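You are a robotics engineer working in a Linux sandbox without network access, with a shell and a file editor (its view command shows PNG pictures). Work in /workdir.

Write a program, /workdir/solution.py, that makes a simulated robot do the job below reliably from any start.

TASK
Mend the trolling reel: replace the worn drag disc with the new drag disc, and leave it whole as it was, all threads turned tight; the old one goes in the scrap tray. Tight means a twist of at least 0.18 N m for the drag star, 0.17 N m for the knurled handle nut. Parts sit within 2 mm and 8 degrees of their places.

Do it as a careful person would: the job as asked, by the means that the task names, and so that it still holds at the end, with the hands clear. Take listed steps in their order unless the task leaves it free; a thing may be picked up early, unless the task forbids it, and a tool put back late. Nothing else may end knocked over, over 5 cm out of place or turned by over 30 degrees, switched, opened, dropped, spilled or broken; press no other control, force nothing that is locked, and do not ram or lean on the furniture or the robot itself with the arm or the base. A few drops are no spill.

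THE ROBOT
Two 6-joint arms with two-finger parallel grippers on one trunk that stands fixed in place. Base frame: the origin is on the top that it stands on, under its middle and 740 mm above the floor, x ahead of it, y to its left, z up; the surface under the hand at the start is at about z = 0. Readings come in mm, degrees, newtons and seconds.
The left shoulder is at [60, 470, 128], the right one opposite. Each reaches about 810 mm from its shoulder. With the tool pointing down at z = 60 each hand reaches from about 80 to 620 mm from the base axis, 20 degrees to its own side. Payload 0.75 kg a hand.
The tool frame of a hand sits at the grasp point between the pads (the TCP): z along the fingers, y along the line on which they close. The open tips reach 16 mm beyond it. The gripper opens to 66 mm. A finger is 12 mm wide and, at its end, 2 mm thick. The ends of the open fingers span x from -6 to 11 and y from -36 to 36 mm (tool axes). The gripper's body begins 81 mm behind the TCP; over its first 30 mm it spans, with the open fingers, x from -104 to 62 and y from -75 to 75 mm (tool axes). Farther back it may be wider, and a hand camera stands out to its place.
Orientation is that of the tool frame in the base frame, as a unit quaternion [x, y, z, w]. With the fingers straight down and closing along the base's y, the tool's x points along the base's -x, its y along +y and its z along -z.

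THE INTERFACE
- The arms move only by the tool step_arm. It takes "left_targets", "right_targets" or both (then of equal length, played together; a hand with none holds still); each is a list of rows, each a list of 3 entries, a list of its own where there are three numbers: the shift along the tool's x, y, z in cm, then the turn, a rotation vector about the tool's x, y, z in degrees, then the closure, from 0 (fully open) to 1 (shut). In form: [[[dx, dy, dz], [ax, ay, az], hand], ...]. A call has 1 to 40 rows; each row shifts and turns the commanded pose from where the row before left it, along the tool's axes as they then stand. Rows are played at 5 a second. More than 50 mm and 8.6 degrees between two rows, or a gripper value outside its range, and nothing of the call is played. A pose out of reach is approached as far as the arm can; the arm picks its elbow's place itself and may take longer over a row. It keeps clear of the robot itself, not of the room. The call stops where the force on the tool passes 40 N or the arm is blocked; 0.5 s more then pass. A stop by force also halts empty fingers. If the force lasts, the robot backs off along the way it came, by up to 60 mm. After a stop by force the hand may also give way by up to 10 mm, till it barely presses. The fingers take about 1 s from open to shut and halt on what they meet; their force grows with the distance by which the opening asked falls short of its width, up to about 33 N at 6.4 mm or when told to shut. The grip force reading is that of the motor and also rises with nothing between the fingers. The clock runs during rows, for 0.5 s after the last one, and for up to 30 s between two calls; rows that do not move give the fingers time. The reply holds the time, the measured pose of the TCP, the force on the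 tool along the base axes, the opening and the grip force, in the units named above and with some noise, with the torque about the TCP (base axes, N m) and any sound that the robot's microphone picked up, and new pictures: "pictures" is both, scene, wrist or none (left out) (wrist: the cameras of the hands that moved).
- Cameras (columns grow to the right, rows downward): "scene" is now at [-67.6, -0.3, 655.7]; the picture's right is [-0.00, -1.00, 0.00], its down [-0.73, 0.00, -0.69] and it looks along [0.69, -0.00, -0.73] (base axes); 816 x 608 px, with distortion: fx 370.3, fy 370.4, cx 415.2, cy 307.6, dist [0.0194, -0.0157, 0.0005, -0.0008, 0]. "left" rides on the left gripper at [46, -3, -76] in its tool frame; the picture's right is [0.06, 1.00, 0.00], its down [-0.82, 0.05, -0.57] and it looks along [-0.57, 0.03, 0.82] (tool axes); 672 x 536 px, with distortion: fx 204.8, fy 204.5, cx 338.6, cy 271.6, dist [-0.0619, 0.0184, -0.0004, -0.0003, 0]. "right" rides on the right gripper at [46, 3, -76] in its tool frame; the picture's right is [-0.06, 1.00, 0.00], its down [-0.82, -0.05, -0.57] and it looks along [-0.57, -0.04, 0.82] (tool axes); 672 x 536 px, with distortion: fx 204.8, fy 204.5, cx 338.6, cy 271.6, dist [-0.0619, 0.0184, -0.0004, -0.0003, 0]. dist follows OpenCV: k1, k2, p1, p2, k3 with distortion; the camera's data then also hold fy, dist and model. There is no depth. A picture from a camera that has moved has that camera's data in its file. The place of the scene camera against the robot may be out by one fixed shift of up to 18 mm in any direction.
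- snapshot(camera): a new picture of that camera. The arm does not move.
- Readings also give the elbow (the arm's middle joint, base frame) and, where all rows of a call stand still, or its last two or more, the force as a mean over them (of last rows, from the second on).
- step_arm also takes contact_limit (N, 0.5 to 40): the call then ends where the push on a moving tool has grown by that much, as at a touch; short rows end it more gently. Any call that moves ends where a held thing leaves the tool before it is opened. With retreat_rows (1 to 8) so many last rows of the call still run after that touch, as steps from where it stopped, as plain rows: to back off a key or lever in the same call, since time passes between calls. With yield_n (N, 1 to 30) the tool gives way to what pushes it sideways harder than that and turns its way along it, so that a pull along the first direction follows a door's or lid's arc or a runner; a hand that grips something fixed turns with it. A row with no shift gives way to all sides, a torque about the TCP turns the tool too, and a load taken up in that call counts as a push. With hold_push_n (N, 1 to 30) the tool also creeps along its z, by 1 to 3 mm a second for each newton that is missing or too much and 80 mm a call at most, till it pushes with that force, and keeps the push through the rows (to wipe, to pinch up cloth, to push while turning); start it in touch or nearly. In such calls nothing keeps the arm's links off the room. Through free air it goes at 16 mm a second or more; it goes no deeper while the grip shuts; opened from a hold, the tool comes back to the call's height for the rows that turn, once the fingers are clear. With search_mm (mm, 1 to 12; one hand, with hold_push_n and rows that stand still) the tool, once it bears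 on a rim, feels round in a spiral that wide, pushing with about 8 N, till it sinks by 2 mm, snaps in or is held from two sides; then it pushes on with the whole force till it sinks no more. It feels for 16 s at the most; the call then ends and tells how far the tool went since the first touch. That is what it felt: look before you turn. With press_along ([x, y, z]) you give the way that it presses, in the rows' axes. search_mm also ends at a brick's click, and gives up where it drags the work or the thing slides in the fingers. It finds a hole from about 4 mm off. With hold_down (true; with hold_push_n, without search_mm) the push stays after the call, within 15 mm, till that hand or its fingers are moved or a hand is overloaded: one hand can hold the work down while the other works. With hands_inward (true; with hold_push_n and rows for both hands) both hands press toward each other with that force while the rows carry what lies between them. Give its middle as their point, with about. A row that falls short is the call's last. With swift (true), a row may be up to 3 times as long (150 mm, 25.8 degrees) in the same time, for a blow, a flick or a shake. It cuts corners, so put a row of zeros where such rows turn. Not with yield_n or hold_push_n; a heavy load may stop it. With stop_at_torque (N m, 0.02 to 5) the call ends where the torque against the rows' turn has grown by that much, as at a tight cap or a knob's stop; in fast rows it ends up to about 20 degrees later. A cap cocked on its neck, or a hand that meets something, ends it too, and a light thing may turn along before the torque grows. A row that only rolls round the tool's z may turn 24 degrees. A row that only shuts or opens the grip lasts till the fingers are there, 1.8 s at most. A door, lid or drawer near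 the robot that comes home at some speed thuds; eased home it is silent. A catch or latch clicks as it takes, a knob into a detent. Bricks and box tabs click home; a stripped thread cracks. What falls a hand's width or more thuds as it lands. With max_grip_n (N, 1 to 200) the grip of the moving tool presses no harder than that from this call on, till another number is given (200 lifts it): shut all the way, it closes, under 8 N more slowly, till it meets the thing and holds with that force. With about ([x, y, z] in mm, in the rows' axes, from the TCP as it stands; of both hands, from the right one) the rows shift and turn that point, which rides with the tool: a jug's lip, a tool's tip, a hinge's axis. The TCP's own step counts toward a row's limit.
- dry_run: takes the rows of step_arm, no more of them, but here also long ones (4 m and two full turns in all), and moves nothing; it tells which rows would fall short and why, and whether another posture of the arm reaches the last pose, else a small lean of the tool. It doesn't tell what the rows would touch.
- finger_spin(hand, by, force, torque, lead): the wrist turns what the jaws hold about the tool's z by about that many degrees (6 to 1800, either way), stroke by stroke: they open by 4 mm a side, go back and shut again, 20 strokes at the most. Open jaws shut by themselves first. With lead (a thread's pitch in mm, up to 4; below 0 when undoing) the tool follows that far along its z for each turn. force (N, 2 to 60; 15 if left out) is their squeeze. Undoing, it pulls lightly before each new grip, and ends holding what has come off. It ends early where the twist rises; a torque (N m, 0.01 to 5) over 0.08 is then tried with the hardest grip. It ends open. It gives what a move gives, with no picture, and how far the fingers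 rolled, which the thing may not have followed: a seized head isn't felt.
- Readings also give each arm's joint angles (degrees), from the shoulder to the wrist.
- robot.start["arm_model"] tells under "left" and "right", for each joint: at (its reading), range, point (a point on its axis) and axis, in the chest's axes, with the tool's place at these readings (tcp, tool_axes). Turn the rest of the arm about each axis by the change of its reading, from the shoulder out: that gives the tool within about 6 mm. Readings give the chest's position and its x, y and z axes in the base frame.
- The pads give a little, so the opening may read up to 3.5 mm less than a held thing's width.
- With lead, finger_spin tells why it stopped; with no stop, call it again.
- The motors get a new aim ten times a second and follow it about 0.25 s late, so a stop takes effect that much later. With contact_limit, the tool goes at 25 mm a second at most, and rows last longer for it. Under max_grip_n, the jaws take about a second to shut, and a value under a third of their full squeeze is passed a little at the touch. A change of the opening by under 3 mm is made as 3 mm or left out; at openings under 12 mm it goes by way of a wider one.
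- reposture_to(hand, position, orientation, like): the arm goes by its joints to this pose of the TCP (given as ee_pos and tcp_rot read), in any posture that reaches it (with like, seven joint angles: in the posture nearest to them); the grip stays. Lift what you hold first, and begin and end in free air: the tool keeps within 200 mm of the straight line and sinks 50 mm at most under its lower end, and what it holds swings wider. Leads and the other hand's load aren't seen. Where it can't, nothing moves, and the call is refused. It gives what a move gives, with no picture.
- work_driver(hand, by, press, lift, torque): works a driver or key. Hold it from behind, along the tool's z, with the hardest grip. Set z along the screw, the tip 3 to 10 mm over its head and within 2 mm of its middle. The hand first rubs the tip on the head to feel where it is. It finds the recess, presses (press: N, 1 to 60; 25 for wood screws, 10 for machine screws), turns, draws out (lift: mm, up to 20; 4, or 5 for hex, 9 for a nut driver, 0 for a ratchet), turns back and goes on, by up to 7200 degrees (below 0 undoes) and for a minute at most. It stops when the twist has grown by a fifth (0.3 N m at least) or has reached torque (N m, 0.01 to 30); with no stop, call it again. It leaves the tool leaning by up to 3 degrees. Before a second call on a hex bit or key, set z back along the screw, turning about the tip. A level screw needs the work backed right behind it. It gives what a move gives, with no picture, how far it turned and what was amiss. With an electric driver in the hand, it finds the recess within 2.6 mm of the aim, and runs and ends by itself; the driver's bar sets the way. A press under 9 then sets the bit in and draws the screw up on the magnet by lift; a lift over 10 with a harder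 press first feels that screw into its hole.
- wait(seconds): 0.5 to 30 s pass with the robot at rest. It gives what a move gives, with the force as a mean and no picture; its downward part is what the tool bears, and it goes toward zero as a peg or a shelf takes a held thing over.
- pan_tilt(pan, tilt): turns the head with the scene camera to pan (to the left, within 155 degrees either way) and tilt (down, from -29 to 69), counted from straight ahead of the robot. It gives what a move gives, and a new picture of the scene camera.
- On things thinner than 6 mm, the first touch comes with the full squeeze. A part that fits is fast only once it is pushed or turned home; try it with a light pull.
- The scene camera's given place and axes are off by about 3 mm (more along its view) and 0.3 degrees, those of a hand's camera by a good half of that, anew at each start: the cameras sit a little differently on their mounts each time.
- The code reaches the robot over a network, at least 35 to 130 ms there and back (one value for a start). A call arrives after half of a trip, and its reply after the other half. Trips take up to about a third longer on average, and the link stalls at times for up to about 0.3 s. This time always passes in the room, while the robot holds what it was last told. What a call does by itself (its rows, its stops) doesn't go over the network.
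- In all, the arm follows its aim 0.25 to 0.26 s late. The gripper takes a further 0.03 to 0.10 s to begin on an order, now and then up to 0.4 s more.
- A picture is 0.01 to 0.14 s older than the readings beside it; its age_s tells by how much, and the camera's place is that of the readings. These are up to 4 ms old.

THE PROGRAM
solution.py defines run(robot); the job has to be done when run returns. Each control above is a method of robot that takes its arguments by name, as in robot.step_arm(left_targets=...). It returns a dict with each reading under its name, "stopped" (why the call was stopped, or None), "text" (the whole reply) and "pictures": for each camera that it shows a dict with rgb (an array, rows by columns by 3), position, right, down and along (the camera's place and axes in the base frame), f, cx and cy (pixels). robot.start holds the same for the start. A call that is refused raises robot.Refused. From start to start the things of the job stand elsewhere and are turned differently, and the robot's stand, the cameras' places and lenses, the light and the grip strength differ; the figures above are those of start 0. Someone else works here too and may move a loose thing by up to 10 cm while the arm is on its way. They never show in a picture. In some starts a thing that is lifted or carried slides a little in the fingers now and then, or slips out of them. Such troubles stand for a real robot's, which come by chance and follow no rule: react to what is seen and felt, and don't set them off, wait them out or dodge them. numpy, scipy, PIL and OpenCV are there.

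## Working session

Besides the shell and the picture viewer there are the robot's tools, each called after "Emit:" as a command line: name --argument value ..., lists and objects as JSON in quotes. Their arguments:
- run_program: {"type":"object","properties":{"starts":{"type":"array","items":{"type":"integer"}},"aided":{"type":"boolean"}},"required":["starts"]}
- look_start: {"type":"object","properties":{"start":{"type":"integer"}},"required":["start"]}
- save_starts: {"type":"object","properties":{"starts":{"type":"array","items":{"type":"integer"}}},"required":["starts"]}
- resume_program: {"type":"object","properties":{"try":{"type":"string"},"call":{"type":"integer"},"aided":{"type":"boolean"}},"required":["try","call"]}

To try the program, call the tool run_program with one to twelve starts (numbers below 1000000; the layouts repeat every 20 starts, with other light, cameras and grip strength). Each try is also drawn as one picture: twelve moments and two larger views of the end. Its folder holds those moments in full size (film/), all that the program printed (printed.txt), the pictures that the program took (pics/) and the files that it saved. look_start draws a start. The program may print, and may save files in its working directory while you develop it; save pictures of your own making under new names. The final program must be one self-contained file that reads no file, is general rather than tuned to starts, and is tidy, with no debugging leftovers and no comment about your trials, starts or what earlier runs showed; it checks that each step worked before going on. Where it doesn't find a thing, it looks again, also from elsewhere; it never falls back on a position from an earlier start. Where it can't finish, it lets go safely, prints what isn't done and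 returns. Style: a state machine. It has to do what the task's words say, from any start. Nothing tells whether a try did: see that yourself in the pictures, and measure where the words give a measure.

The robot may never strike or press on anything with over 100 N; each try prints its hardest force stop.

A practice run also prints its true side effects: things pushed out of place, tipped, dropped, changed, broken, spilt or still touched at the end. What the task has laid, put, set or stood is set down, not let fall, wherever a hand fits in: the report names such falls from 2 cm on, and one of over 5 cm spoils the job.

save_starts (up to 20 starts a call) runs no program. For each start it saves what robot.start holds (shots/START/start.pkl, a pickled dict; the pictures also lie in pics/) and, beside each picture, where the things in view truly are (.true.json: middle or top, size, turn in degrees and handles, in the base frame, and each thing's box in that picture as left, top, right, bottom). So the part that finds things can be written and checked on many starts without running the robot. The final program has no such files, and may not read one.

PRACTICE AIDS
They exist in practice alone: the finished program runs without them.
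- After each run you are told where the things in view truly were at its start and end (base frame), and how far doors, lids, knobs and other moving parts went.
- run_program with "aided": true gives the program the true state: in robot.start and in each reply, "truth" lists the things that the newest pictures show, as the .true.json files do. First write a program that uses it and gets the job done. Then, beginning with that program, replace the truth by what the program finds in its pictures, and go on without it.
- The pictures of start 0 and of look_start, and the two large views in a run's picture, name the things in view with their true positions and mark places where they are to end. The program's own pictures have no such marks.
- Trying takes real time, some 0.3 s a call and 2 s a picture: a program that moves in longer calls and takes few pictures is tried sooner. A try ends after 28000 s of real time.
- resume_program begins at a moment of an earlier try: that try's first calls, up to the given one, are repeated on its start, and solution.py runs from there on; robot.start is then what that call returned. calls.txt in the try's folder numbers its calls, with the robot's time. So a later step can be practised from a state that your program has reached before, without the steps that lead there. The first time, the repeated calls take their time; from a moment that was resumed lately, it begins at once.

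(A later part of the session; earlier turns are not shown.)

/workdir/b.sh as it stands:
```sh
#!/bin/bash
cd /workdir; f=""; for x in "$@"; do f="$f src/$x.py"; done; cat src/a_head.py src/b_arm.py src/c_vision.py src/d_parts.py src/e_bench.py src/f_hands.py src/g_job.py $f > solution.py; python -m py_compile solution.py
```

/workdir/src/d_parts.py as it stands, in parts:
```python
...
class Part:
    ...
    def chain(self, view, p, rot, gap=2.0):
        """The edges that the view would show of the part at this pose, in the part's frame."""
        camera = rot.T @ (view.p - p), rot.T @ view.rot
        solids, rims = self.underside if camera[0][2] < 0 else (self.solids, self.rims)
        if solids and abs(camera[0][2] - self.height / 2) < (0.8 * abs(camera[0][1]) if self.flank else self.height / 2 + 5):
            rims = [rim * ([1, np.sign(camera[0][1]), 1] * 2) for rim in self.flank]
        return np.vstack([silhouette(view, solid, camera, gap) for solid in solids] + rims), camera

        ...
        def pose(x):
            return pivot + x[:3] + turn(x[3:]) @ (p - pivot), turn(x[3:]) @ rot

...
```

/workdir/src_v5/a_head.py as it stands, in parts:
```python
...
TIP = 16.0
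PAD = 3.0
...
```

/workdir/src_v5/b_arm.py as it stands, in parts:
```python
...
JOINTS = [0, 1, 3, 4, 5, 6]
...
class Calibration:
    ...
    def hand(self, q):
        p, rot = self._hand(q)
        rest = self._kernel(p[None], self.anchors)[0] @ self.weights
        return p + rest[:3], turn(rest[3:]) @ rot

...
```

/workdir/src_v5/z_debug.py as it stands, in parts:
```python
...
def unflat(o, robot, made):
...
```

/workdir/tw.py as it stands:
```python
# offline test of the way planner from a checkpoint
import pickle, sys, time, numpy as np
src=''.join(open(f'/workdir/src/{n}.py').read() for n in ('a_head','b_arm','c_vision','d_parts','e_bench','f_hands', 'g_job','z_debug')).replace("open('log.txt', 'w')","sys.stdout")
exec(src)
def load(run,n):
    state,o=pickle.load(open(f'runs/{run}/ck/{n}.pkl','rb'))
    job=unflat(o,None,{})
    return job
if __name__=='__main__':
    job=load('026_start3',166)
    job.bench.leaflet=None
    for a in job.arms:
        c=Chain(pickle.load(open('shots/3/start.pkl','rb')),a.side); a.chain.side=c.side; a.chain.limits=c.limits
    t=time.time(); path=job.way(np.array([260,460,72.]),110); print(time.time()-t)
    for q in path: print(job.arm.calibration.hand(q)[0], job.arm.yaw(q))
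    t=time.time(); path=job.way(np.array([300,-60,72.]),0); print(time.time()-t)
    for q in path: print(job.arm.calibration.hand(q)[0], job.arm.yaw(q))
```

```bash
cd /workdir; awk '/^== search pressure/{p=1} /^== withdraw pressure/{p=0} p' runs/035_start105/log.txt | grep -v 'reel #\|likeliest' | cut -c1-200 | head -90; grep -c '^== pick_up pressure' runs/035_start105/log.txt;  awk '/^== pick_up new/{p=1} /^== withdraw new/{p=0} p' runs/035_start105/log.txt | grep -v 'reel #\|likeliest' | cut -c1-200 | head -20
```

```text
== search pressure plate [left] call 421 t 614
    on shaft #63 None | true [74.4 170 0] yaw -32 tilt 0
  FOUND 0.00 [ 74.7 171.6   0. ] tilt 0 yaw -0 true [74.4 170 0] yaw -32 tilt 0
== fetch pressure plate [left] call 428 t 630
    locate #67 pressure plate r 20 at [ 74.9 171.4   1.6] off [ 0.1 -0.2  1.6] rot [ 0.  -0.1 -3.2] 0.92 | 0.77 true [74.4 170 0] yaw -32 tilt 0
    locate #68 pressure plate r 20 at [ 75.5 171.9   1.1] off [0.6 0.5 1.1] rot [-0.   0.  -3.9] 0.94 | 0.79 true [74.4 170 0] yaw -32 tilt 0
== pick_up pressure plate [left] call 433 t 640
  bear above -2.4 err [ 1.4 -2.  -2.4] p [ 83.4 175.3  16.7] lean [-0.4 27.2] yaw 40.0 w 33.0 f [0.7 1.1 9.3] tw -0.13
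  close True [16.3] err [ 0.5 -0.8  1.4] p [ 82.5 176.4  19.6] lean [-0.4 26.5] yaw 39.5 w 16.3 f [-0.4  3.   3.4] tw -0.01
    locate #69 pressure plate r 12 at [ 72.9 168.9  38.5] off [-2.2 -1.9  2.7] rot [-1.7  2.8 -4.2] 0.87 | 0.74 true [72.4 168 36] yaw -33 tilt 1
    hold [ 2.4 -0.  20.2] [  9.6 -22.4 -42.5]
== park pressure plate [left] call 449 t 658
  place [150. 168.   0.] [79.1 -0.7 24. ]
    locate #70 pressure plate r 12 at [148.2 168.   55.1] off [-0.1 -0.1 -0.4] rot [ 0.6  0.9 35.8] 0.92 | 0.76 true [147.4 167 52] yaw 7 tilt 2
    hold [ 2.4  0.  20.6] [ 10.1 -22.4 -42.1]
  bear above 2.4 err [0.7 0.4 2.4] p [152.4 178.9  20.4] lean [-0.8 23.8] yaw 79.3 w 16.3 f [-0.2  1.9  7.4] tw -0.05
    locate #71 pressure plate r 15 at [149.7 169.3   2.9] off [-0.5 -0.3  2.9] rot [ 0.   0.1 35.8] 0.88 | 0.82 true [148.4 169 0] yaw 7 tilt 0
== fetch pressure plate [left] call 458 t 671
    locate #72 pressure plate r 20 at [149.8 168.6   1.2] off [ 0.1 -0.7  1.2] rot [-0.1  0.  34.4] 0.64 | 0.86 true [148.4 169 0] yaw 7 tilt 0
    locate #73 pressure plate r 20 at [150.  168.4   1.4] off [ 0.2 -0.1  1.4] rot [-0.1  0.1 34.6] 0.78 | 0.76 true [148.4 169 0] yaw 7 tilt 0
== pick_up pressure plate [left] call 463 t 676
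  bear above -0.7 err [ 0.2 -2.7 -0.7] p [151.3 171.8  19.2] lean [-0.  15.8] yaw 79.1 w 32.3 f [-0.8 -0.7  9.3] tw -0.04
  close True [16.3] err [-0.  -0.8  0.4] p [151.1 173.7  20.2] lean [ 0.2 15.2] yaw 79.2 w 16.3 f [-0.2 -1.9  5.9] tw -0.02
    locate #74 pressure plate r 12 at [149.1 166.8  32.5] off [-0.3 -1.9 -0.9] rot [-5.2  4.  35.8] 0.73 | 0.82 true [148.4 167 33] yaw 8 tilt 0
    hold [ 1.5 -0.1 22.2] [  4.   -8.3 -43.3]
== park pressure plate [left] call 475 t 689
  place [150. 168.   0.] [79.3 -0.7  9. ]
    locate #75 pressure plate r 12 at [147.9 168.7  52. ] off [0.1 0.1 0.9] rot [ 1.3 -0.2 36.4] 0.72 | 0.73 true [146.4 168 49] yaw 8 tilt 6
    hold [ 1.6 -0.1 21.3] [  4.5  -9.4 -42.3]
  bear above 1.4 err [ 0.2 -0.5  1.4] p [150.7 172.5  22.6] lean [-0.8  9.2] yaw 79.6 w 16.3 f [-1.5  4.1  6.6] tw 0.04
    locate #76 pressure plate r 15 at [150.3 167.7   1.3] off [ 0.4 -0.2  1.3] rot [ 0.1  0.  37.7] 0.67 | 0.72 true [149.4 168 0] yaw 8 tilt 0
== fetch pressure plate [left] call 485 t 703
    locate #77 pressure plate r 20 at [150.2 168.1   0.5] off [-0.1  0.3  0.5] rot [ 0.1  0.  35.6] 0.59 | 0.86 true [149.4 168 0] yaw 8 tilt 0
    locate #78 pressure plate r 20 at [150.5 167.8   1.4] off [ 0.3 -0.3  1.4] rot [-0.   0.2 35.8] 0.83 | 0.82 true [149.4 168 0] yaw 8 tilt 0
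== pick_up pressure plate [left] call 490 t 708
  bear above -0.2 err [-0.4 -0.9 -0.2] p [152.2 172.7  19.8] lean [-0.3 15.1] yaw 69.3 w 32.3 f [-0.4 -1.   8.6] tw -0.06
  close True [16.7] err [-0.3 -0.   0.4] p [152.4 173.5  20.2] lean [-0.  14.9] yaw 69.1 w 16.7 f [-1.6  2.9  0.9] tw -0.11
    locate #79 pressure plate r 12 at [148.9 168.7  36.6] off [-0.2 -1.   1.3] rot [ 0.3  0.4 34.4] 0.80 | 0.69 true [147.4 169 35] yaw 7 tilt 0
    hold [ 1.9 -0.1 20.1] [  5.  -14.3 -34.3]
== park pressure plate [left] call 501 t 720
  place [150. 168.   0.] [69.  -0.5 15. ]
    locate #80 pressure plate r 12 at [149.5 168.4  55.5] off [ 0.  -0.   0.2] rot [-0.3  0.1 32.6] 0.77 | 0.73 true [148.4 169 54] yaw 7 tilt 1
    hold [ 2.  -0.1 19.9] [  5.2 -14.1 -36.1]
  bear above 1.6 err [ 0.  -0.8  1.6] p [152.3 173.9  20.4] lean [-0.7 15.2] yaw 69.0 w 16.7 f [ 0.5 -1.4  7.5] tw -0.08
    locate #81 pressure plate r 15 at [150.8 168.7   1.8] off [0.5 0.  1.8] rot [-0.2  0.2 32.5] 0.83 | 0.83 true [149.4 169 0] yaw 7 tilt 0
== fetch pressure plate [left] call 510 t 732
    locate #82 pressure plate r 20 at [150.8 168.7   0.4] off [-0.   0.   0.4] rot [-0.  -0.  32.4] 0.60 | 0.73 true [149.4 169 0] yaw 7 tilt 0
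    locate #83 pressure plate r 20 at [150.8 168.9   1.8] off [-0.   0.2  1.8] rot [-0.   0.1 32.4] 0.87 | 0.84 true [149.4 169 0] yaw 7 tilt 0
== pick_up pressure plate [left] call 515 t 737
  bear above 0.1 err [ 1.3 -2.4  0.1] p [153.2 172.5  20.1] lean [-0.3 15.5] yaw 79.0 w 32.6 f [0.2 0.9 9. ] tw -0.05
  close True [16.3] err [ 1.3 -0.2  0.7] p [153.3 174.7  20.5] lean [-0.4 15. ] yaw 78.8 w 16.3 f [ 1.1 -0.5  4.4] tw -0.08
    locate #84 pressure plate r 12 at [153.2 170.2  36. ] off [0.1 0.3 1.3] rot [ 1.6  1.5 32.7] 0.72 | 0.65 true [152.4 170 34] yaw 7 tilt 0
    hold [ 0.8 -0.  20. ] [  8.2 -13.8 -45.8]
== park pressure plate [left] call 529 t 753
  place [150. 168.   0.] [79.1 -2.1 15.9]
    locate #85 pressure plate r 12 at [149.7 167.3  54.7] off [-0.  -0.1  0. ] rot [-1.2  1.2 32.5] 0.73 | 0.60 true [148.4 168 52] yaw 7 tilt 2
    hold [ 0.8 -0.  20.1] [  8.  -12.6 -45.8]
  bear above 1.5 err [ 0.8 -0.7  1.5] p [151.2 173.5  21.1] lean [-2.6 16. ] yaw 79.0 w 16.3 f [1.4 1.4 8.6] tw -0.05
    locate #86 pressure plate r 15 at [151.  167.7   2.1] off [-0.3 -0.1  2.1] rot [-0.1  0.1 32.4] 0.91 | 0.82 true [150.4 168 0] yaw 7 tilt 0
== fetch pressure plate [left] call 539 t 766
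    locate #87 pressure plate r 20 at [151.  167.8  -0. ] off [ 0.   0.1 -0. ] rot [ 0.   0.  33.4] 0.60 | 0.75 true [150.4 168 0] yaw 7 tilt 0
    locate #88 pressure plate r 20 at [150.9 167.7   1.5] off [-0.1 -0.1  1.5] rot [-0.1  0.2 32.5] 0.84 | 0.81 true [150.4 168 0] yaw 7 tilt 0
== pick_up pressure plate [left] call 544 t 771
  bear above -0.1 err [ 1.2 -1.4 -0.1] p [153.3 172.4  19.9] lean [-0.3 15.3] yaw 79.3 w 32.3 f [-0.3  0.8 10.2] tw -0.03
  close True [16.3] err [0.9 0.4 0.5] p [152.9 174.2  20.3] lean [-0.4 15. ] yaw 79.1 w 16.3 f [ 2.4 -6.2 -1.2] tw -0.12
    locate #89 pressure plate r 12 at [152.3 167.   36.8] off [-0.2 -1.2  1.1] rot [ 0.4  2.5 33.3] 0.78 | 0.70 true [151.4 167 36] yaw 7 tilt 0
    hold [ 2.6  0.  20.6] [  8.  -12.5 -45.4]
== park pressure plate [left] call 555 t 783
  place [150. 168.   0.] [79.3 -2.4 13.8]
    locate #90 pressure plate r 12 at [149.9 168.5  55.4] off [0.  0.  0.3] rot [ 0.6 -0.6 33.7] 0.69 | 0.70 true [148.4 169 53] yaw 7 tilt 2
    hold [ 2.7 -0.  20.3] [  8.  -13.  -45.3]
  bear above 2.0 err [ 0.3 -0.8  2. ] p [150.8 174.8  21.3] lean [-2.5 14. ] yaw 79.3 w 16.3 f [ 0.3 -0.   8.7] tw 0.11
    locate #91 pressure plate r 15 at [149.5 167.4   1.7] off [-1.1 -0.3  1.7] rot [-0.1  0.2 33.3] 0.86 | 0.82 true [148.4 168 0] yaw 8 tilt 0
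== fetch pressure plate [left] call 564 t 796
    locate #92 pressure plate r 20 at [149.7 167.5   0.9] off [0.2 0.1 0.9] rot [ 0.   0.1 33.3] 0.70 | 0.89 true [148.4 168 0] yaw 8 tilt 0
    locate #93 pressure plate r 20 at [149.5 167.1   1.4] off [-0.2 -0.4  1.4] rot [-0.2  0.1 33.3] 0.85 | 0.82 true [148.4 168 0] yaw 8 tilt 0
== pick_up pressure plate [left] call 569 t 802
  bear above -0.1 err [ 1.  -0.8 -0.1] p [152.7 172.1  19.9] lean [-0.4 15.3] yaw 69.4 w 32.3 f [ 0.2  0.8 10.3] tw -0.09
  close True [16.7] err [ 1.4 -0.4  0.7] p [153.  172.5  20.5] lean [-0.3 14.8] yaw 69.5 w 16.7 f [-1.4  5.8  2.2] tw -0.03
    locate #94 pressure plate r 12 at [151.8 167.4  36.7] off [0.2 0.  1.3] rot [ 0.3 -0.4 34. ] 0.79 | 0.66 true [150.4 168 35] yaw 5 tilt 0
    hold [ 1.1 -0.1 20.1] [  4.9 -14.7 -35.3]
== park pressure plate [left] call 577 t 811
  place [150. 168.   0.] [69.5 -0.2 15. ]
    locate #95 pressure plate r 12 at [148.6 171.3  52.9] off [-0.  0.  0.] rot [ 0.7  0.2 34.9] 0.77 | 0.68 true [147.4 172 52] yaw 5 tilt 0
    hold [ 1.1 -0.1 20. ] [  4.9 -14.6 -34.3]
  bear above 1.0 err [ 0.3 -0.5  1. ] p [152.3 173.4  20.2] lean [-0.2 15.2] yaw 69.6 w 16.7 f [-0.2  1.7  9.2] tw -0.04
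    locate #96 pressure plate r 15 at [150.8 168.    1.6] off [0.1 0.3 1.6] rot [-0.   0.2 34.4] 0.88 | 0.83 true [150.4 168 0] yaw 5 tilt 0
== fetch pressure plate [left] call 587 t 824
    locate #97 pressure plate r 20 at [151.  168.1   0.7] off [0.2 0.1 0.7] rot [ 0.1 -0.  33.8] 0.57 | 0.72 true [150.4 168 0] yaw 5 tilt 0
    locate #98 pressure plate r 20 at [150.8 167.9   1.5] off [-0.2 -0.2  1.5] rot [-0.1  0.2 34.7] 0.87 | 0.82 true [150.4 168 0] yaw 5 tilt 0
15
== pick_up new disc [left] call 369 t 545
  close True [36.7] err [ 0.6 -1.4  2.6] p [323.7 -46.9  36.6] lean [ -0.5 -15.2] yaw -0.2 w 36.7 f [ 2.5 -5.8  3. ] tw -0.12
    locate #54 new disc r 12 at [323.5 -47.8  52.8] off [0.1 0.  0.8] rot [0.5 1.1 1.3] 0.82 | 0.98 true [322.4 -47 51] yaw -87 tilt 1
    hold [ 4.7  0.1 19.3] [ 0.9 15.9  1.5]
== park new disc [left] call 379 t 556
  place [306. 396.   0.] [ -0.2  -0.7 -16. ]
    locate #55 new disc r 12 at [302.6 394.4  56.1] off [-0.1  0.   0.2] rot [-0.4  0.2  1.9] 0.77 | 0.96 true [301.4 392 53] yaw -87 tilt 2
    hold [ 4.8  0.1 19.1] [ 1.7 15.9  1.8]
  bear above 2.3 err [-1.6 -0.8  2.3] p [303.8 395.4  22.2] lean [ -1.1 -15.6] yaw -0.1 w 36.7 f [-0.1  1.6  7.8] tw 0.02
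    locate #56 new disc r 15 at [303.  395.1   2.2] off [-0.1 -0.1  2.2] rot [ 0.2  0.  -1.1] 0.81 | 0.97 true [300.4 392 0] yaw -87 tilt 0
== fetch new disc [left] call 388 t 570
    locate #57 new disc r 20 at [304.1 396.2   0.2] off [1.1 1.  0.2] rot [ 0.1 -0.   0.3] 0.86 | 0.96 true [300.4 392 0] yaw -87 tilt 0
    locate #58 new disc r 20 at [304.3 396.3   0.7] off [0.2 0.1 0.7] rot [ 0.  -0.   0.6] 0.82 | 0.82 true [300.4 392 0] yaw -87 tilt 0
== pick_up new disc [left] call 393 t 576
  bear above 2.1 err [ 0.  -0.1  2.1] p [305.5 399.   18.1] lean [-0.2 -0. ] yaw 64.8 w 52.0 f [-0.1  0.  12.4] tw -0.06
  close True [36.0] err [-0.4 -1.   0.5] p [305.1 398.   17. ] lean [0.  0.1] yaw 64.8 w 36.0 f [-5.5  2.4  1.1] tw -0.09
    locate #59 new disc r 12 at [303.3 393.4  36.6] off [-1.  -2.7  1.4] rot [-1.9 -1.2 -2.4] 0.80 | 1.00 true [302.4 391 35] yaw -87 tilt 1
    hold [ 4.7 -0.3 15.6] [  0.    0.  -67.2]
== put_on new disc [left] call 401 t 585
    locate #60 new disc r 12 at [248.  110.1 178.3] off [-0.4  0.1  0.7] rot [ -0.2   1.3 -66.9] 0.77 | 0.97 true [247.4 110 176] yaw -151 tilt 1
```

```bash
cd /workdir; ls runs/034_start100/pics | head -8; ls runs/034_start100/pics | wc -l; grep -v step_arm runs/034_start100/calls.txt | awk '{printf "%s:%s%s ", $1, int($2), ($4=="snapshot"?"":"P")}'; echo; echo;  grep -v step_arm runs/035_start100/calls.txt | awk '{printf "%s:%s%s ", $1, int($2), ($4=="snapshot"?"":"P")}'; echo; grep '^== ' runs/035_start100/log.txt | awk '{printf "%s:%s:%s ", $2, $3, $(NF-2)}'; cat mont.py
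```

```text
000_left.json
000_left.png
000_right.json
000_right.png
000_scene.json
000_scene.png
001_scene.json
001_scene.png
218
1:1P 4:8 6:11 8:14 10:17 12:20 14:22 16:27 26:41 33:52 91:149 99:158 102:166 108:171 116:181 125:191 128:196 135:206 144:220 154:235 164:250 174:266 183:276 186:282 192:288 200:299 210:309 213:315 219:320 224:328 234:338 237:343 240:346 248:357 258:369 261:373 265:377 270:385 280:396 283:400 285:402 292:412 305:428 309:442 311:444 313:446 315:449 317:450 320:455 322:456 325:461 327:464 330:471 332:473 340:481 342:485 354:502 356:503 360:517 362:519 371:528 373:531 385:546 389:552 391:554 406:569 408:572 420:587 424:593 426:595 437:607 439:611 462:639 466:644 468:646 478:656 480:660 489:670 493:677 495:678 508:692 510:695 523:710 527:717 529:719 541:732 543:736 557:758 566:772 578:791 595:818 599:824 601:825 612:837 614:841 626:854 630:862 632:864 646:879 648:883 702:986 705:989 712:1000 762:1081 810:1176 813:1184P 

1:1P 4:8 6:11 8:14 10:17 12:19 14:22 16:26 26:41 33:52 90:147 97:154 100:162 106:167 115:179 124:189 127:193 134:202 145:219 155:235 167:252 177:268 186:278 189:284 195:290 204:302 213:311 216:316 220:320 226:328 236:339 239:344 242:347 248:356 257:366 260:371 263:374 271:385 279:393 282:398 285:401 291:410 300:420 304:434 306:436 308:438 310:441 312:443 315:447 317:449 328:460 330:464 339:477 341:478 345:492 347:494 354:501 356:504 368:518 372:524 374:526 388:541 390:544 401:558 405:564 407:567 419:580 421:584 445:613 449:620 451:622 462:633 464:636 473:647 477:653 479:654 490:665 492:669 504:683 508:690 510:692 522:704 524:708 536:726 547:743 556:760 567:780 571:786 573:788 585:800 587:804 597:815 601:824 603:825 616:839 618:843 678:947 681:954P 
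survey:[]:0 take_off:handle:1 park:handle:88 take_off:crank:97 park:crank:113 take_off:drag:124 park:drag:175 take_off:spacer:186 park:spacer:202 take_off:spring:213 park:spring:224 take_off:gear:236 park:gear:246 take_off:pressure:257 park:pressure:269 take_off:worn:279 hand_over:worn:289 fetch:worn:300 pick_up:worn:317 scrap:worn:328 fetch:new:341 pick_up:new:347 put_on:new:354 withdraw:new:366 fetch:pressure:369 pick_up:pressure:374 put_on:pressure:388 withdraw:pressure:399 fetch:gear:402 pick_up:gear:407 put_on:gear:419 press_home:gear:431 withdraw:gear:443 fetch:spring:446 pick_up:spring:451 put_on:spring:462 withdraw:spring:471 fetch:spacer:474 pick_up:spacer:479 put_on:spacer:490 withdraw:spacer:502 fetch:drag:505 pick_up:drag:510 put_on:drag:522 screw:drag:529 withdraw:drag:565 fetch:crank:568 pick_up:crank:573 put_on:crank:585 withdraw:crank:595 fetch:handle:598 pick_up:handle:603 put_on:handle:616 screw:handle:627 withdraw:handle:676 inspect:handle:679 finish:worn:681 import sys, cv2, numpy as np
def mont(files, out, cols=3, scale=1., crop=None, rot=False, label=True):
    ims=[]
    for f in files:
        im=cv2.imread(f) if isinstance(f,str) else f
        if crop: im=im[crop[1]:crop[3],crop[0]:crop[2]]
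        if rot: im=im[::-1,::-1]
        im=cv2.resize(im,None,fx=scale,fy=scale,interpolation=cv2.INTER_CUBIC if scale>1 else cv2.INTER_AREA)
        if label and isinstance(f,str): cv2.putText(im,f.split('/')[-1][:-4],(3,14),0,.5,(0,255,255),1)
        ims.append(im)
    H=max(i.shape[0] for i in ims); W=max(i.shape[1] for i in ims)
    ims=[cv2.copyMakeBorder(i,0,H-i.shape[0],0,W-i.shape[1],0) for i in ims]
    while len(ims)%cols: ims.append(np.zeros_like(ims[0]))
    cv2.imwrite(out,np.vstack([np.hstack(ims[i:i+cols]) for i in range(0,len(ims),cols)]))
```

```bash
cd /workdir; sed -n '646,715p' runs/034_start100/calls.txt | awk '{printf "%s:%.1f ", $1, $2-p; p=$2}'; echo; sed -n '616,680p' runs/035_start100/calls.txt | awk '{printf "%s:%.1f ", $1, $2-p; p=$2}'; cat > solution.py <<'EOF'
def run(robot):
    print(robot.start["text"][:1500])
EOF
ls runs/034_start100/pics | grep png | tail -9
```

```text
646:879.6 647:4.3 648:0.0 649:1.2 650:0.9 651:1.0 652:1.0 653:0.9 654:1.1 655:1.1 656:1.2 657:5.6 658:1.1 659:1.0 660:1.1 661:3.4 662:1.0 663:0.9 664:1.0 665:1.6 666:5.3 667:2.2 668:3.4 669:1.0 670:1.3 671:3.6 672:2.0 673:3.3 674:1.0 675:0.9 676:1.0 677:1.4 678:3.3 679:2.0 680:3.4 681:0.9 682:1.0 683:0.9 684:1.4 685:6.1 686:2.0 687:3.4 688:1.0 689:0.9 690:1.1 691:1.1 692:5.6 693:1.5 694:3.4 695:0.9 696:1.0 697:1.0 698:1.6 699:1.3 700:4.2 701:2.0 702:0.1 703:1.4 704:1.6 705:0.0 706:6.0 707:1.2 708:0.9 709:1.0 710:1.0 711:0.9 712:0.1 713:1.1 714:1.0 715:1.0 
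616:839.3 617:4.2 618:0.1 619:1.2 620:0.9 621:1.0 622:0.9 623:1.0 624:1.0 625:1.1 626:1.2 627:1.3 628:5.4 629:1.2 630:0.9 631:1.6 632:3.4 633:1.0 634:0.9 635:1.0 636:1.3 637:3.4 638:1.2 639:3.4 640:1.0 641:0.9 642:1.0 643:1.3 644:3.4 645:2.0 646:3.3 647:1.0 648:1.1 649:0.9 650:1.4 651:3.3 652:2.0 653:3.5 654:0.9 655:1.0 656:1.0 657:1.1 658:5.0 659:2.0 660:3.3 661:1.0 662:0.9 663:1.0 664:1.4 665:3.3 666:1.2 667:3.4 668:0.9 669:1.0 670:0.9 671:1.2 672:3.5 673:3.4 674:1.2 675:1.1 676:2.0 677:1.2 678:0.1 679:1.0 680:5.2 684_left.png
699_left.png
701_left.png
757_left.png
760_left.png
767_left.png
819_left.png
868_left.png
871_scene.png
```

Emit:
resume_program --try "034_start100" --call 698 --aided true

```text
start 100: the program ran to its end; ended at 979 s after 0 calls; force stops 1, the hardest at 40 N; side effects: none; picture: runs/036_start100/film.png
truly, at the start (base frame, mm): new drag disc middle [262.0, 64.0, 19.0], turned -88.0 degrees; drag spring stack middle [300.0, 200.0, 118.0], turned -90.0 degrees; crank handle middle [300.0, 200.0, 160.0], turned -90.0 degrees; gear cover middle [300.0, 200.0, 99.0], turned -90.0 degrees; drag star middle [300.0, 200.0, 138.0], turned -90.0 degrees; knurled handle nut middle [300.0, 200.0, 160.0], turned -90.0 degrees; scrap tray top [372.0, -72.0, 4.0], turned -106.0 degrees; white stand middle [262.0, 64.0, 8.0], turned -88.0 degrees; leaflet middle [613.0, 183.0, 133.0], turned -98.0 degrees
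truly, at the end (base frame, mm): new drag disc middle [300.0, 200.0, 99.0], turned -88.0 degrees; drag spring stack middle [300.0, 200.0, 118.0], turned -91.0 degrees; crank handle middle [300.0, 200.0, 160.0], turned -94.0 degrees; gear cover middle [300.0, 200.0, 99.0], turned -83.0 degrees; drag star middle [300.0, 200.0, 138.0], turned -12.0 degrees; knurled handle nut middle [300.0, 200.0, 161.0], turned -125.0 degrees; worn drag disc middle [373.0, -71.0, 7.0], turned -56.0 degrees; scrap tray top [372.0, -72.0, 4.0], turned -106.0 degrees; white stand middle [262.0, 64.0, 8.0], turned -88.0 degrees; scrap tray middle [372.0, -72.0, 11.0], turned -106.0 degrees; leaflet middle [613.0, 183.0, 133.0], turned -98.0 degrees
time: 978.9
left_ee_pos: [281.9, 181.1, 168.9]
left_tcp_rot: [0.788, -0.615, -0.008, 0.032]
left_wrist_force: [0.7, 0.2, -0.2]
left_mean force: [-0.26, 0.71, -0.66]
left_moment: [-0.01, -0.13, -0.03]
left_gripper_width: 0.0
left_finger_force: 25.5
left_joint angles: [50.4, 2.0, 0.0, 99.0, 3.9, 79.1, 153.6]
left_elbow: [104.9, 415.9, 426.0]
right_ee_pos: [301.2, -445.6, 279.0]
right_tcp_rot: [-0.029, 0.999, 0.021, -0.012]
right_wrist_force: [0.6, 0.6, 0.6]
right_mean force: [-0.07, -0.08, 0.05]
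right_moment: [-0.01, 0.0, -0.02]
right_gripper_width: 52.1
right_finger_force: 0.1
right_joint angles: [3.8, -20.5, 0.0, 101.2, 2.4, 100.6, 0.8]
right_elbow: [11.0, -472.9, 430.2]
left joints allow a turn about the tool's z of: [320.0, -20.0]
chest position: [-0.0, 0.1, 127.9]
chest axes: [[1.0, 0.0, 0.0], [0.0, 1.0, 0.0], [0.0, 0.0, 1.0]]
head pan, tilt: [-0.1, 60.0]
stops so far: 1, the hardest at 40 N
```

```bash
cd /workdir; cat > solution.py <<'EOF'
def run(robot):
    print("\n".join(l for l in robot.start["text"].splitlines() if not l.startswith(("right", "chest", "head", "left_elbow"))))
EOF
```

```text
(no output)
```

Emit:
resume_program --try "034_start100" --call 692

```text
start 100: the program ran to its end; ended at 969 s after 0 calls; force stops 0; side effects: reel nut is still touched; picture: runs/037_start100/film.png
truly, at the start (base frame, mm): new drag disc middle [262.0, 64.0, 19.0], turned -88.0 degrees; drag spring stack middle [300.0, 200.0, 118.0], turned -90.0 degrees; crank handle middle [300.0, 200.0, 160.0], turned -90.0 degrees; gear cover middle [300.0, 200.0, 99.0], turned -90.0 degrees; drag star middle [300.0, 200.0, 138.0], turned -90.0 degrees; knurled handle nut middle [300.0, 200.0, 160.0], turned -90.0 degrees; scrap tray top [372.0, -72.0, 4.0], turned -106.0 degrees; white stand middle [262.0, 64.0, 8.0], turned -88.0 degrees; leaflet middle [613.0, 183.0, 133.0], turned -98.0 degrees
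truly, at the end (base frame, mm): new drag disc middle [300.0, 200.0, 99.0], turned -88.0 degrees; drag spring stack middle [300.0, 200.0, 118.0], turned -91.0 degrees; crank handle middle [300.0, 200.0, 160.0], turned -90.0 degrees; gear cover middle [300.0, 200.0, 99.0], turned -83.0 degrees; drag star middle [300.0, 200.0, 138.0], turned -12.0 degrees; knurled handle nut middle [300.0, 200.0, 161.0], turned -127.0 degrees; worn drag disc middle [373.0, -71.0, 7.0], turned -56.0 degrees; scrap tray top [372.0, -72.0, 4.0], turned -106.0 degrees; white stand middle [262.0, 64.0, 8.0], turned -88.0 degrees; leaflet middle [613.0, 183.0, 133.0], turned -98.0 degrees; scrap tray middle [372.0, -72.0, 11.0], turned -106.0 degrees
time: 969.5
left_ee_pos: [297.0, 205.6, 168.7]
left_tcp_rot: [0.975, -0.221, -0.016, -0.007]
left_wrist_force: [5.4, -4.8, 7.8]
left_moment: [0.21, 0.1, 0.14]
left_gripper_width: 23.7
left_finger_force: 33.0
left_joint angles: [47.9, 1.5, 0.0, 99.6, 0.5, 80.8, -157.7]
left joints allow a turn about the tool's z of: [10.0, -330.0]
```

Emit:
resume_program --try "034_start100" --call 694

```text
start 100: the program ran to its end; ended at 974 s after 0 calls; force stops 0; side effects: reel nut is still touched; picture: runs/038_start100/film.png
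truly, at the start (base frame, mm): new drag disc middle [262.0, 64.0, 19.0], turned -88.0 degrees; drag spring stack middle [300.0, 200.0, 118.0], turned -90.0 degrees; crank handle middle [300.0, 200.0, 160.0], turned -90.0 degrees; gear cover middle [300.0, 200.0, 99.0], turned -90.0 degrees; drag star middle [300.0, 200.0, 138.0], turned -90.0 degrees; knurled handle nut middle [300.0, 200.0, 160.0], turned -90.0 degrees; scrap tray top [372.0, -72.0, 4.0], turned -106.0 degrees; white stand middle [262.0, 64.0, 8.0], turned -88.0 degrees; leaflet middle [613.0, 183.0, 133.0], turned -98.0 degrees
truly, at the end (base frame, mm): drag spring stack middle [300.0, 200.0, 118.0], turned -91.0 degrees; crank handle middle [300.0, 200.0, 160.0], turned -94.0 degrees; gear cover middle [300.0, 200.0, 99.0], turned -83.0 degrees; drag star middle [300.0, 200.0, 138.0], turned -12.0 degrees; knurled handle nut middle [300.0, 200.0, 161.0], turned -136.0 degrees; worn drag disc middle [373.0, -71.0, 7.0], turned -56.0 degrees; scrap tray top [372.0, -72.0, 4.0], turned -106.0 degrees; white stand middle [262.0, 64.0, 8.0], turned -88.0 degrees; scrap tray middle [372.0, -72.0, 11.0], turned -106.0 degrees; leaflet middle [613.0, 183.0, 133.0], turned -98.0 degrees
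time: 974.4
left_ee_pos: [277.9, 177.1, 166.1]
left_tcp_rot: [0.808, -0.588, -0.007, 0.029]
left_wrist_force: [1.9, -22.1, -4.8]
left_moment: [0.1, 0.38, -0.85]
left_gripper_width: 39.1
left_finger_force: 0.0
left_joint angles: [51.4, 2.1, 0.0, 99.5, 3.6, 78.4, 158.5]
left joints allow a turn about the tool's z of: [330.0, -10.0]
```

```bash
cd /workdir; ls runs/037_start100 runs/037_start100/film runs/038_start100/film; python - <<'EOF'
import cv2, numpy as np
a=cv2.imread('runs/037_start100/film.png'); b=cv2.imread('runs/038_start100/film.png')
print(a.shape)
cv2.imwrite('v/a.png', np.vstack([a[-400:], b[-400:]]))
EOF
for n in 701 757 760 767; do python -c "
import json; d=json.load(open('/workdir/runs/034_start100/pics/${n}_left.json')); print($n, d.get('position'))"; done; awk '/^== put_on handle/{p=1} p' runs/035_start100/log.txt | cut -c1-170 | head -40
```

```text
runs/037_start100:
calls.txt
film
film.png
printed.txt
solution.py

runs/037_start100/film:
00_0s.png
01_34s.png
02_73s.png
03_115s.png
04_166s.png
05_235s.png
06_332s.png
07_460s.png
08_633s.png
09_743s.png
10_870s.png
11_969s.png

runs/038_start100/film:
00_964s.png
01_964s.png
02_964s.png
03_964s.png
04_964s.png
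05_964s.png
06_974s.png
07_974s.png
08_974s.png
09_974s.png
10_974s.png
11_974s.png
(1000, 1280, 3)
701 [325.6, 163.1, 271.3]
757 [241.1, 208.6, 299.5]
760 [257.9, 196.5, 280.3]
767 [341.3, 185.8, 254.0]
== put_on handle nut [left] call 616 t 839
    locate #94 handle nut r 12 at [303.7 200.3 179.1] off [-0.1  0.1 -0.3] rot [ 0.6  2.5 75.8] 0.57 | 0.86 true [303.4 200 178] yaw -22 tilt 1
    hold [ 1.6  0.1 19.9] [  0.    0.  -36.3]
  bear above 0.0 err [0.6 0.4 0. ] p [300.5 202.9 178.2] lean [-0.2  0.1] yaw 112.0 w 23.7 f [ 0.1  0.8 13.4] tw 0.13
== screw handle nut [left] call 627 t 853
  roll -320 p [299.6 202.  177. ] lean [-0.2  0.2] yaw -206.4 w 23.7 f [-1.1  1.5 14.1] tw -0.12 idle 0.10
  pull False p [299.5 202.1 176.9] lean [0.  0.2] yaw -206.0 w 23.7 f [ 4.2 -7.2  3. ] tw 0.13
  close True [24.1] err [1.1 0.3 0.4] p [300.4 204.1 177.3] lean [-0.  0.] yaw 111.3 w 24.1 f [-1.5 -0.2 -2.2] tw -0.11
  roll -320 p [298.7 202.4 176.6] lean [-0.4 -0.5] yaw -207.4 w 24.1 f [ 0.  -2.2  0. ] tw -0.12 idle 0.10
  close True [24.1] err [ 0.9  0.2 -0. ] p [300.2 204.  176. ] lean [-0.1 -0.1] yaw 110.9 w 24.1 f [ 6.6 -6.5  2. ] tw -0.10
  roll -319 p [298.3 202.5 175.4] lean [-0.4 -0.1] yaw -207.5 w 23.9 f [ 7.4 -8.5  3.6] tw -0.12 idle 0.10
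  close True [23.7] err [ 0.6  0.3 -0.2] p [299.9 204.1 174.9] lean [-0.4 -0.1] yaw 110.3 w 23.7 f [ 3.9 -3.   3.4] tw -0.13
  roll -318 p [298.3 202.6 173.7] lean [-0.4  0. ] yaw -207.5 w 23.7 f [ 5.7 -5.3  6.8] tw -0.15 idle 0.10
  close True [23.7] err [ 0.8  0.4 -0.7] p [300.2 204.2 173.6] lean [-0.1 -0. ] yaw 110.1 w 23.7 f [ 7.5 -6.6  2.5] tw 0.09
  roll -318 p [298.5 202.4 173. ] lean [-0.4  0.3] yaw -207.2 w 23.7 f [ 3.6 -4.9  0. ] tw -0.11 idle 0.10
  close True [23.4] err [0.6 0.1 0.4] p [300.  203.9 173.7] lean [-0.2  0.4] yaw 110.1 w 23.4 f [ 1.9 -3.8 -1.2] tw -0.12
  roll -318 p [298.6 202.5 173.2] lean [-0.1 -0. ] yaw -207.2 w 23.3 f [ 3.5 -7.4  0.1] tw -0.14 idle 0.10
  close True [23.8] err [ 0.8 -0.1  0.2] p [300.2 203.7 172.7] lean [-0.2  0.3] yaw 110.2 w 23.8 f [-3.2  4.7 -1.4] tw 0.09
  roll -180 p [302.3 198.1 172.4] lean [ 0.2 -0.5] yaw -68.5 w 23.8 f [-4.7  4.3  0.4] tw -0.14 idle 0.10
    TEXT 673 ['stopped in row 12 (left hand): the torque grew by the amount asked; the commanded pose is now the measured one']
  roll -140 p [298.2 199.4 172.1] lean [-0.2  0.1] yaw -153.5 w 23.8 f [-0.9  1.6 -0.1] tw 0.32 STOP idle 0.10
  roll -2 p [298.3 199.5 172.1] lean [-0.2  0.1] yaw -154.4 w 23.8 f [ 3.4 -4.8  5.1] tw -0.50 idle 0.10
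  roll -2 p [298.1 199.6 172.1] lean [-0.2  0.1] yaw -156.9 w 23.9 f [ 3.  -4.2  2.7] tw -0.44 idle 0.10
== withdraw handle nut [left] call 676 t 946
    reel #95 at [ -2.4  -1.  190.4] innov [ 0.4 -0.5  1.8] [ 0.2  0.2 -0.2] sd 2.6
== inspect handle nut [left] call 679 t 948
    tray True [383.3 -70.7  -0. ] true [372.4 -71 0] yaw -106 tilt 0
== finish worn disc [left] call 681 t 954
END call 681 t 954.2
```

View /workdir/v/a.png

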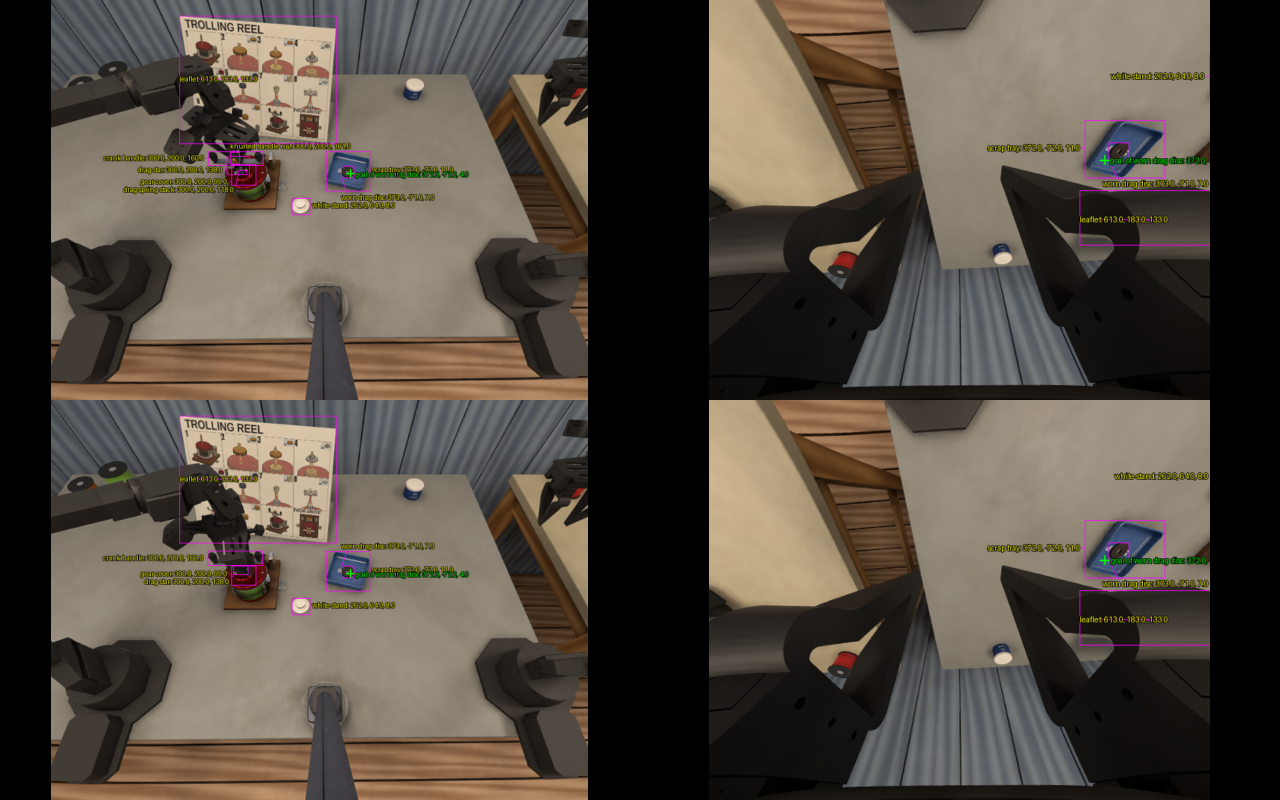

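```bash
cd /workdir; ./b.sh z_debug; cat an30.py | head -30; cat > an40.py <<'EOF'
import sys; sys.path.insert(0,'/workdir')
import os; os.chdir('/tmp')
from solution import *
import solution
state,o=pickle.load(open('/workdir/runs/035_start100/ck/627.pkl','rb'))
job=unflat(o,None,{}); arm=job.main
print(job.bench.reel.foot)
for q in ([47.9, 1.5, 0.0, 99.6, 0.5, 80.8, -157.7],[51.4, 2.1, 0.0, 99.5, 3.6, 78.4, 158.5],[50.4, 2.0, 0.0, 99.0, 3.9, 79.1, 153.6]):
    q=np.array(q)[JOINTS]; p,R=arm.calibration.hand(q); print(arm.chain.pose(q)[0], p, 'tips', p+R@[PAD,0,TIP], 'fingers', p+R@[PAD,21,TIP]-job.bench.reel.foot, p+R@[PAD,-21,TIP]-job.bench.reel.foot)
EOF
python an40.py
```

```text
import sys, time, pickle, numpy as np
exec(open('tw.py').read().split("if __name__")[0])
from sh import shots
def view_of(d):
    v = View(d); hide_fingers(v, d['mount'], d['width']); return v
def job_of(d):
    j = Job.__new__(Job); j.bench = unflat(d['bench'], None, {}); j.leads = []; j.part = PARTS[d['part']] if d['part'] else None; return j
def true_centre(d, part):
    t = d['truth'].get(NAMES.get(part.name, part.name))
    return np.r_[t['centre'][:2] + d['shift'], t['centre'][2]], t
[300.4 201.    0. ]
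[296.9 205.4 168.9] [297.7 202.5 168.7] tips [300.3 201.3 152.7] fingers [ -9.8 -18.3 152.6] [  9.5  19.  152.9]
[277.9 177.6 165.8] [278.5 174.3 165.7] tips [278.9 170.7 149.9] fingers [-41.8 -35.9 150.7] [ -1.3 -24.7 149.1]
[282.  180.9 169.1] [282.7 177.8 169. ] tips [282.8 174.1 153.1] fingers [-38.2 -31.2 154. ] [  2.9 -22.7 152.3]
```

```bash
cd /workdir; cat > solution.py <<'EOF'
def run(robot):
    print("\n".join(l for l in robot.start["text"].splitlines() if l.startswith(("left_ee", "left_wrist", "left_mom", "left_joint", "left_grip", "stop"))))
EOF
```

```text
(no output)
```

Emit:
resume_program --try "034_start100" --call 656

```text
start 100: the program ran to its end; ended at 892 s after 0 calls; force stops 0; side effects: reel nut is still touched; picture: runs/039_start100/film.png
truly, at the start (base frame, mm): new drag disc middle [262.0, 64.0, 19.0], turned -88.0 degrees; drag spring stack middle [300.0, 200.0, 118.0], turned -90.0 degrees; crank handle middle [300.0, 200.0, 160.0], turned -90.0 degrees; gear cover middle [300.0, 200.0, 99.0], turned -90.0 degrees; drag star middle [300.0, 200.0, 138.0], turned -90.0 degrees; knurled handle nut middle [300.0, 200.0, 160.0], turned -90.0 degrees; scrap tray top [372.0, -72.0, 4.0], turned -106.0 degrees; white stand middle [262.0, 64.0, 8.0], turned -88.0 degrees; leaflet middle [613.0, 183.0, 133.0], turned -98.0 degrees
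truly, at the end (base frame, mm): new drag disc middle [300.0, 200.0, 99.0], turned -88.0 degrees; drag spring stack middle [300.0, 200.0, 118.0], turned -91.0 degrees; crank handle middle [300.0, 200.0, 160.0], turned -90.0 degrees; gear cover middle [300.0, 200.0, 99.0], turned -83.0 degrees; drag star middle [300.0, 200.0, 138.0], turned -12.0 degrees; knurled handle nut middle [300.0, 200.0, 166.0], turned -18.0 degrees; worn drag disc middle [373.0, -71.0, 7.0], turned -56.0 degrees; scrap tray top [372.0, -72.0, 4.0], turned -106.0 degrees; white stand middle [262.0, 64.0, 8.0], turned -88.0 degrees; leaflet middle [613.0, 183.0, 133.0], turned -98.0 degrees; scrap tray middle [372.0, -72.0, 11.0], turned -106.0 degrees
left_ee_pos: [299.5, 206.5, 177.7]
left_wrist_force: [5.1, -3.6, 9.2]
left_moment: [0.09, 0.21, -0.08]
left_gripper_width: 23.9
left_joint angles: [47.4, 0.8, 0.0, 98.8, 0.7, 81.4, 161.3]
```

Emit:
resume_program --try "034_start100" --call 684

```text
start 100: the program ran to its end; ended at 948 s after 0 calls; force stops 0; side effects: reel nut is still touched; picture: runs/040_start100/film.png
truly, at the start (base frame, mm): new drag disc middle [262.0, 64.0, 19.0], turned -88.0 degrees; drag spring stack middle [300.0, 200.0, 118.0], turned -90.0 degrees; crank handle middle [300.0, 200.0, 160.0], turned -90.0 degrees; gear cover middle [300.0, 200.0, 99.0], turned -90.0 degrees; drag star middle [300.0, 200.0, 138.0], turned -90.0 degrees; knurled handle nut middle [300.0, 200.0, 160.0], turned -90.0 degrees; scrap tray top [372.0, -72.0, 4.0], turned -106.0 degrees; white stand middle [262.0, 64.0, 8.0], turned -88.0 degrees; leaflet middle [613.0, 183.0, 133.0], turned -98.0 degrees
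truly, at the end (base frame, mm): drag spring stack middle [300.0, 200.0, 118.0], turned -91.0 degrees; crank handle middle [300.0, 200.0, 160.0], turned -90.0 degrees; gear cover middle [300.0, 200.0, 99.0], turned -83.0 degrees; drag star middle [300.0, 200.0, 138.0], turned -12.0 degrees; knurled handle nut middle [300.0, 200.0, 163.0], turned 150.0 degrees; worn drag disc middle [373.0, -71.0, 7.0], turned -56.0 degrees; scrap tray top [372.0, -72.0, 4.0], turned -106.0 degrees; white stand middle [262.0, 64.0, 8.0], turned -88.0 degrees; leaflet middle [613.0, 183.0, 133.0], turned -98.0 degrees; scrap tray middle [372.0, -72.0, 11.0], turned -106.0 degrees
left_ee_pos: [299.5, 206.9, 173.6]
left_wrist_force: [6.0, -5.4, 0.0]
left_moment: [0.16, -0.04, -0.15]
left_gripper_width: 23.5
left_joint angles: [47.4, 1.0, 0.0, 99.2, 0.6, 81.0, 159.3]
```

Emit:
resume_program --try "034_start100" --call 691

```text
start 100: the program ran to its end; ended at 964 s after 0 calls; force stops 0; side effects: reel nut is still touched; picture: runs/041_start100/film.png
truly, at the start (base frame, mm): new drag disc middle [262.0, 64.0, 19.0], turned -88.0 degrees; drag spring stack middle [300.0, 200.0, 118.0], turned -90.0 degrees; crank handle middle [300.0, 200.0, 160.0], turned -90.0 degrees; gear cover middle [300.0, 200.0, 99.0], turned -90.0 degrees; drag star middle [300.0, 200.0, 138.0], turned -90.0 degrees; knurled handle nut middle [300.0, 200.0, 160.0], turned -90.0 degrees; scrap tray top [372.0, -72.0, 4.0], turned -106.0 degrees; white stand middle [262.0, 64.0, 8.0], turned -88.0 degrees; leaflet middle [613.0, 183.0, 133.0], turned -98.0 degrees
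truly, at the end (base frame, mm): drag spring stack middle [300.0, 200.0, 118.0], turned -91.0 degrees; crank handle middle [300.0, 200.0, 160.0], turned -90.0 degrees; gear cover middle [300.0, 200.0, 99.0], turned -83.0 degrees; drag star middle [300.0, 200.0, 138.0], turned -12.0 degrees; knurled handle nut middle [300.0, 200.0, 162.0], turned -167.0 degrees; worn drag disc middle [373.0, -71.0, 7.0], turned -56.0 degrees; scrap tray top [372.0, -72.0, 4.0], turned -106.0 degrees; white stand middle [262.0, 64.0, 8.0], turned -88.0 degrees; leaflet middle [613.0, 183.0, 133.0], turned -98.0 degrees; scrap tray middle [372.0, -72.0, 11.0], turned -106.0 degrees
left_ee_pos: [299.1, 207.6, 170.1]
left_wrist_force: [-0.3, 1.8, 1.6]
left_moment: [-0.09, -0.23, 0.04]
left_gripper_width: 23.7
left_joint angles: [47.3, 1.2, 0.0, 99.7, 0.7, 80.7, 160.4]
```

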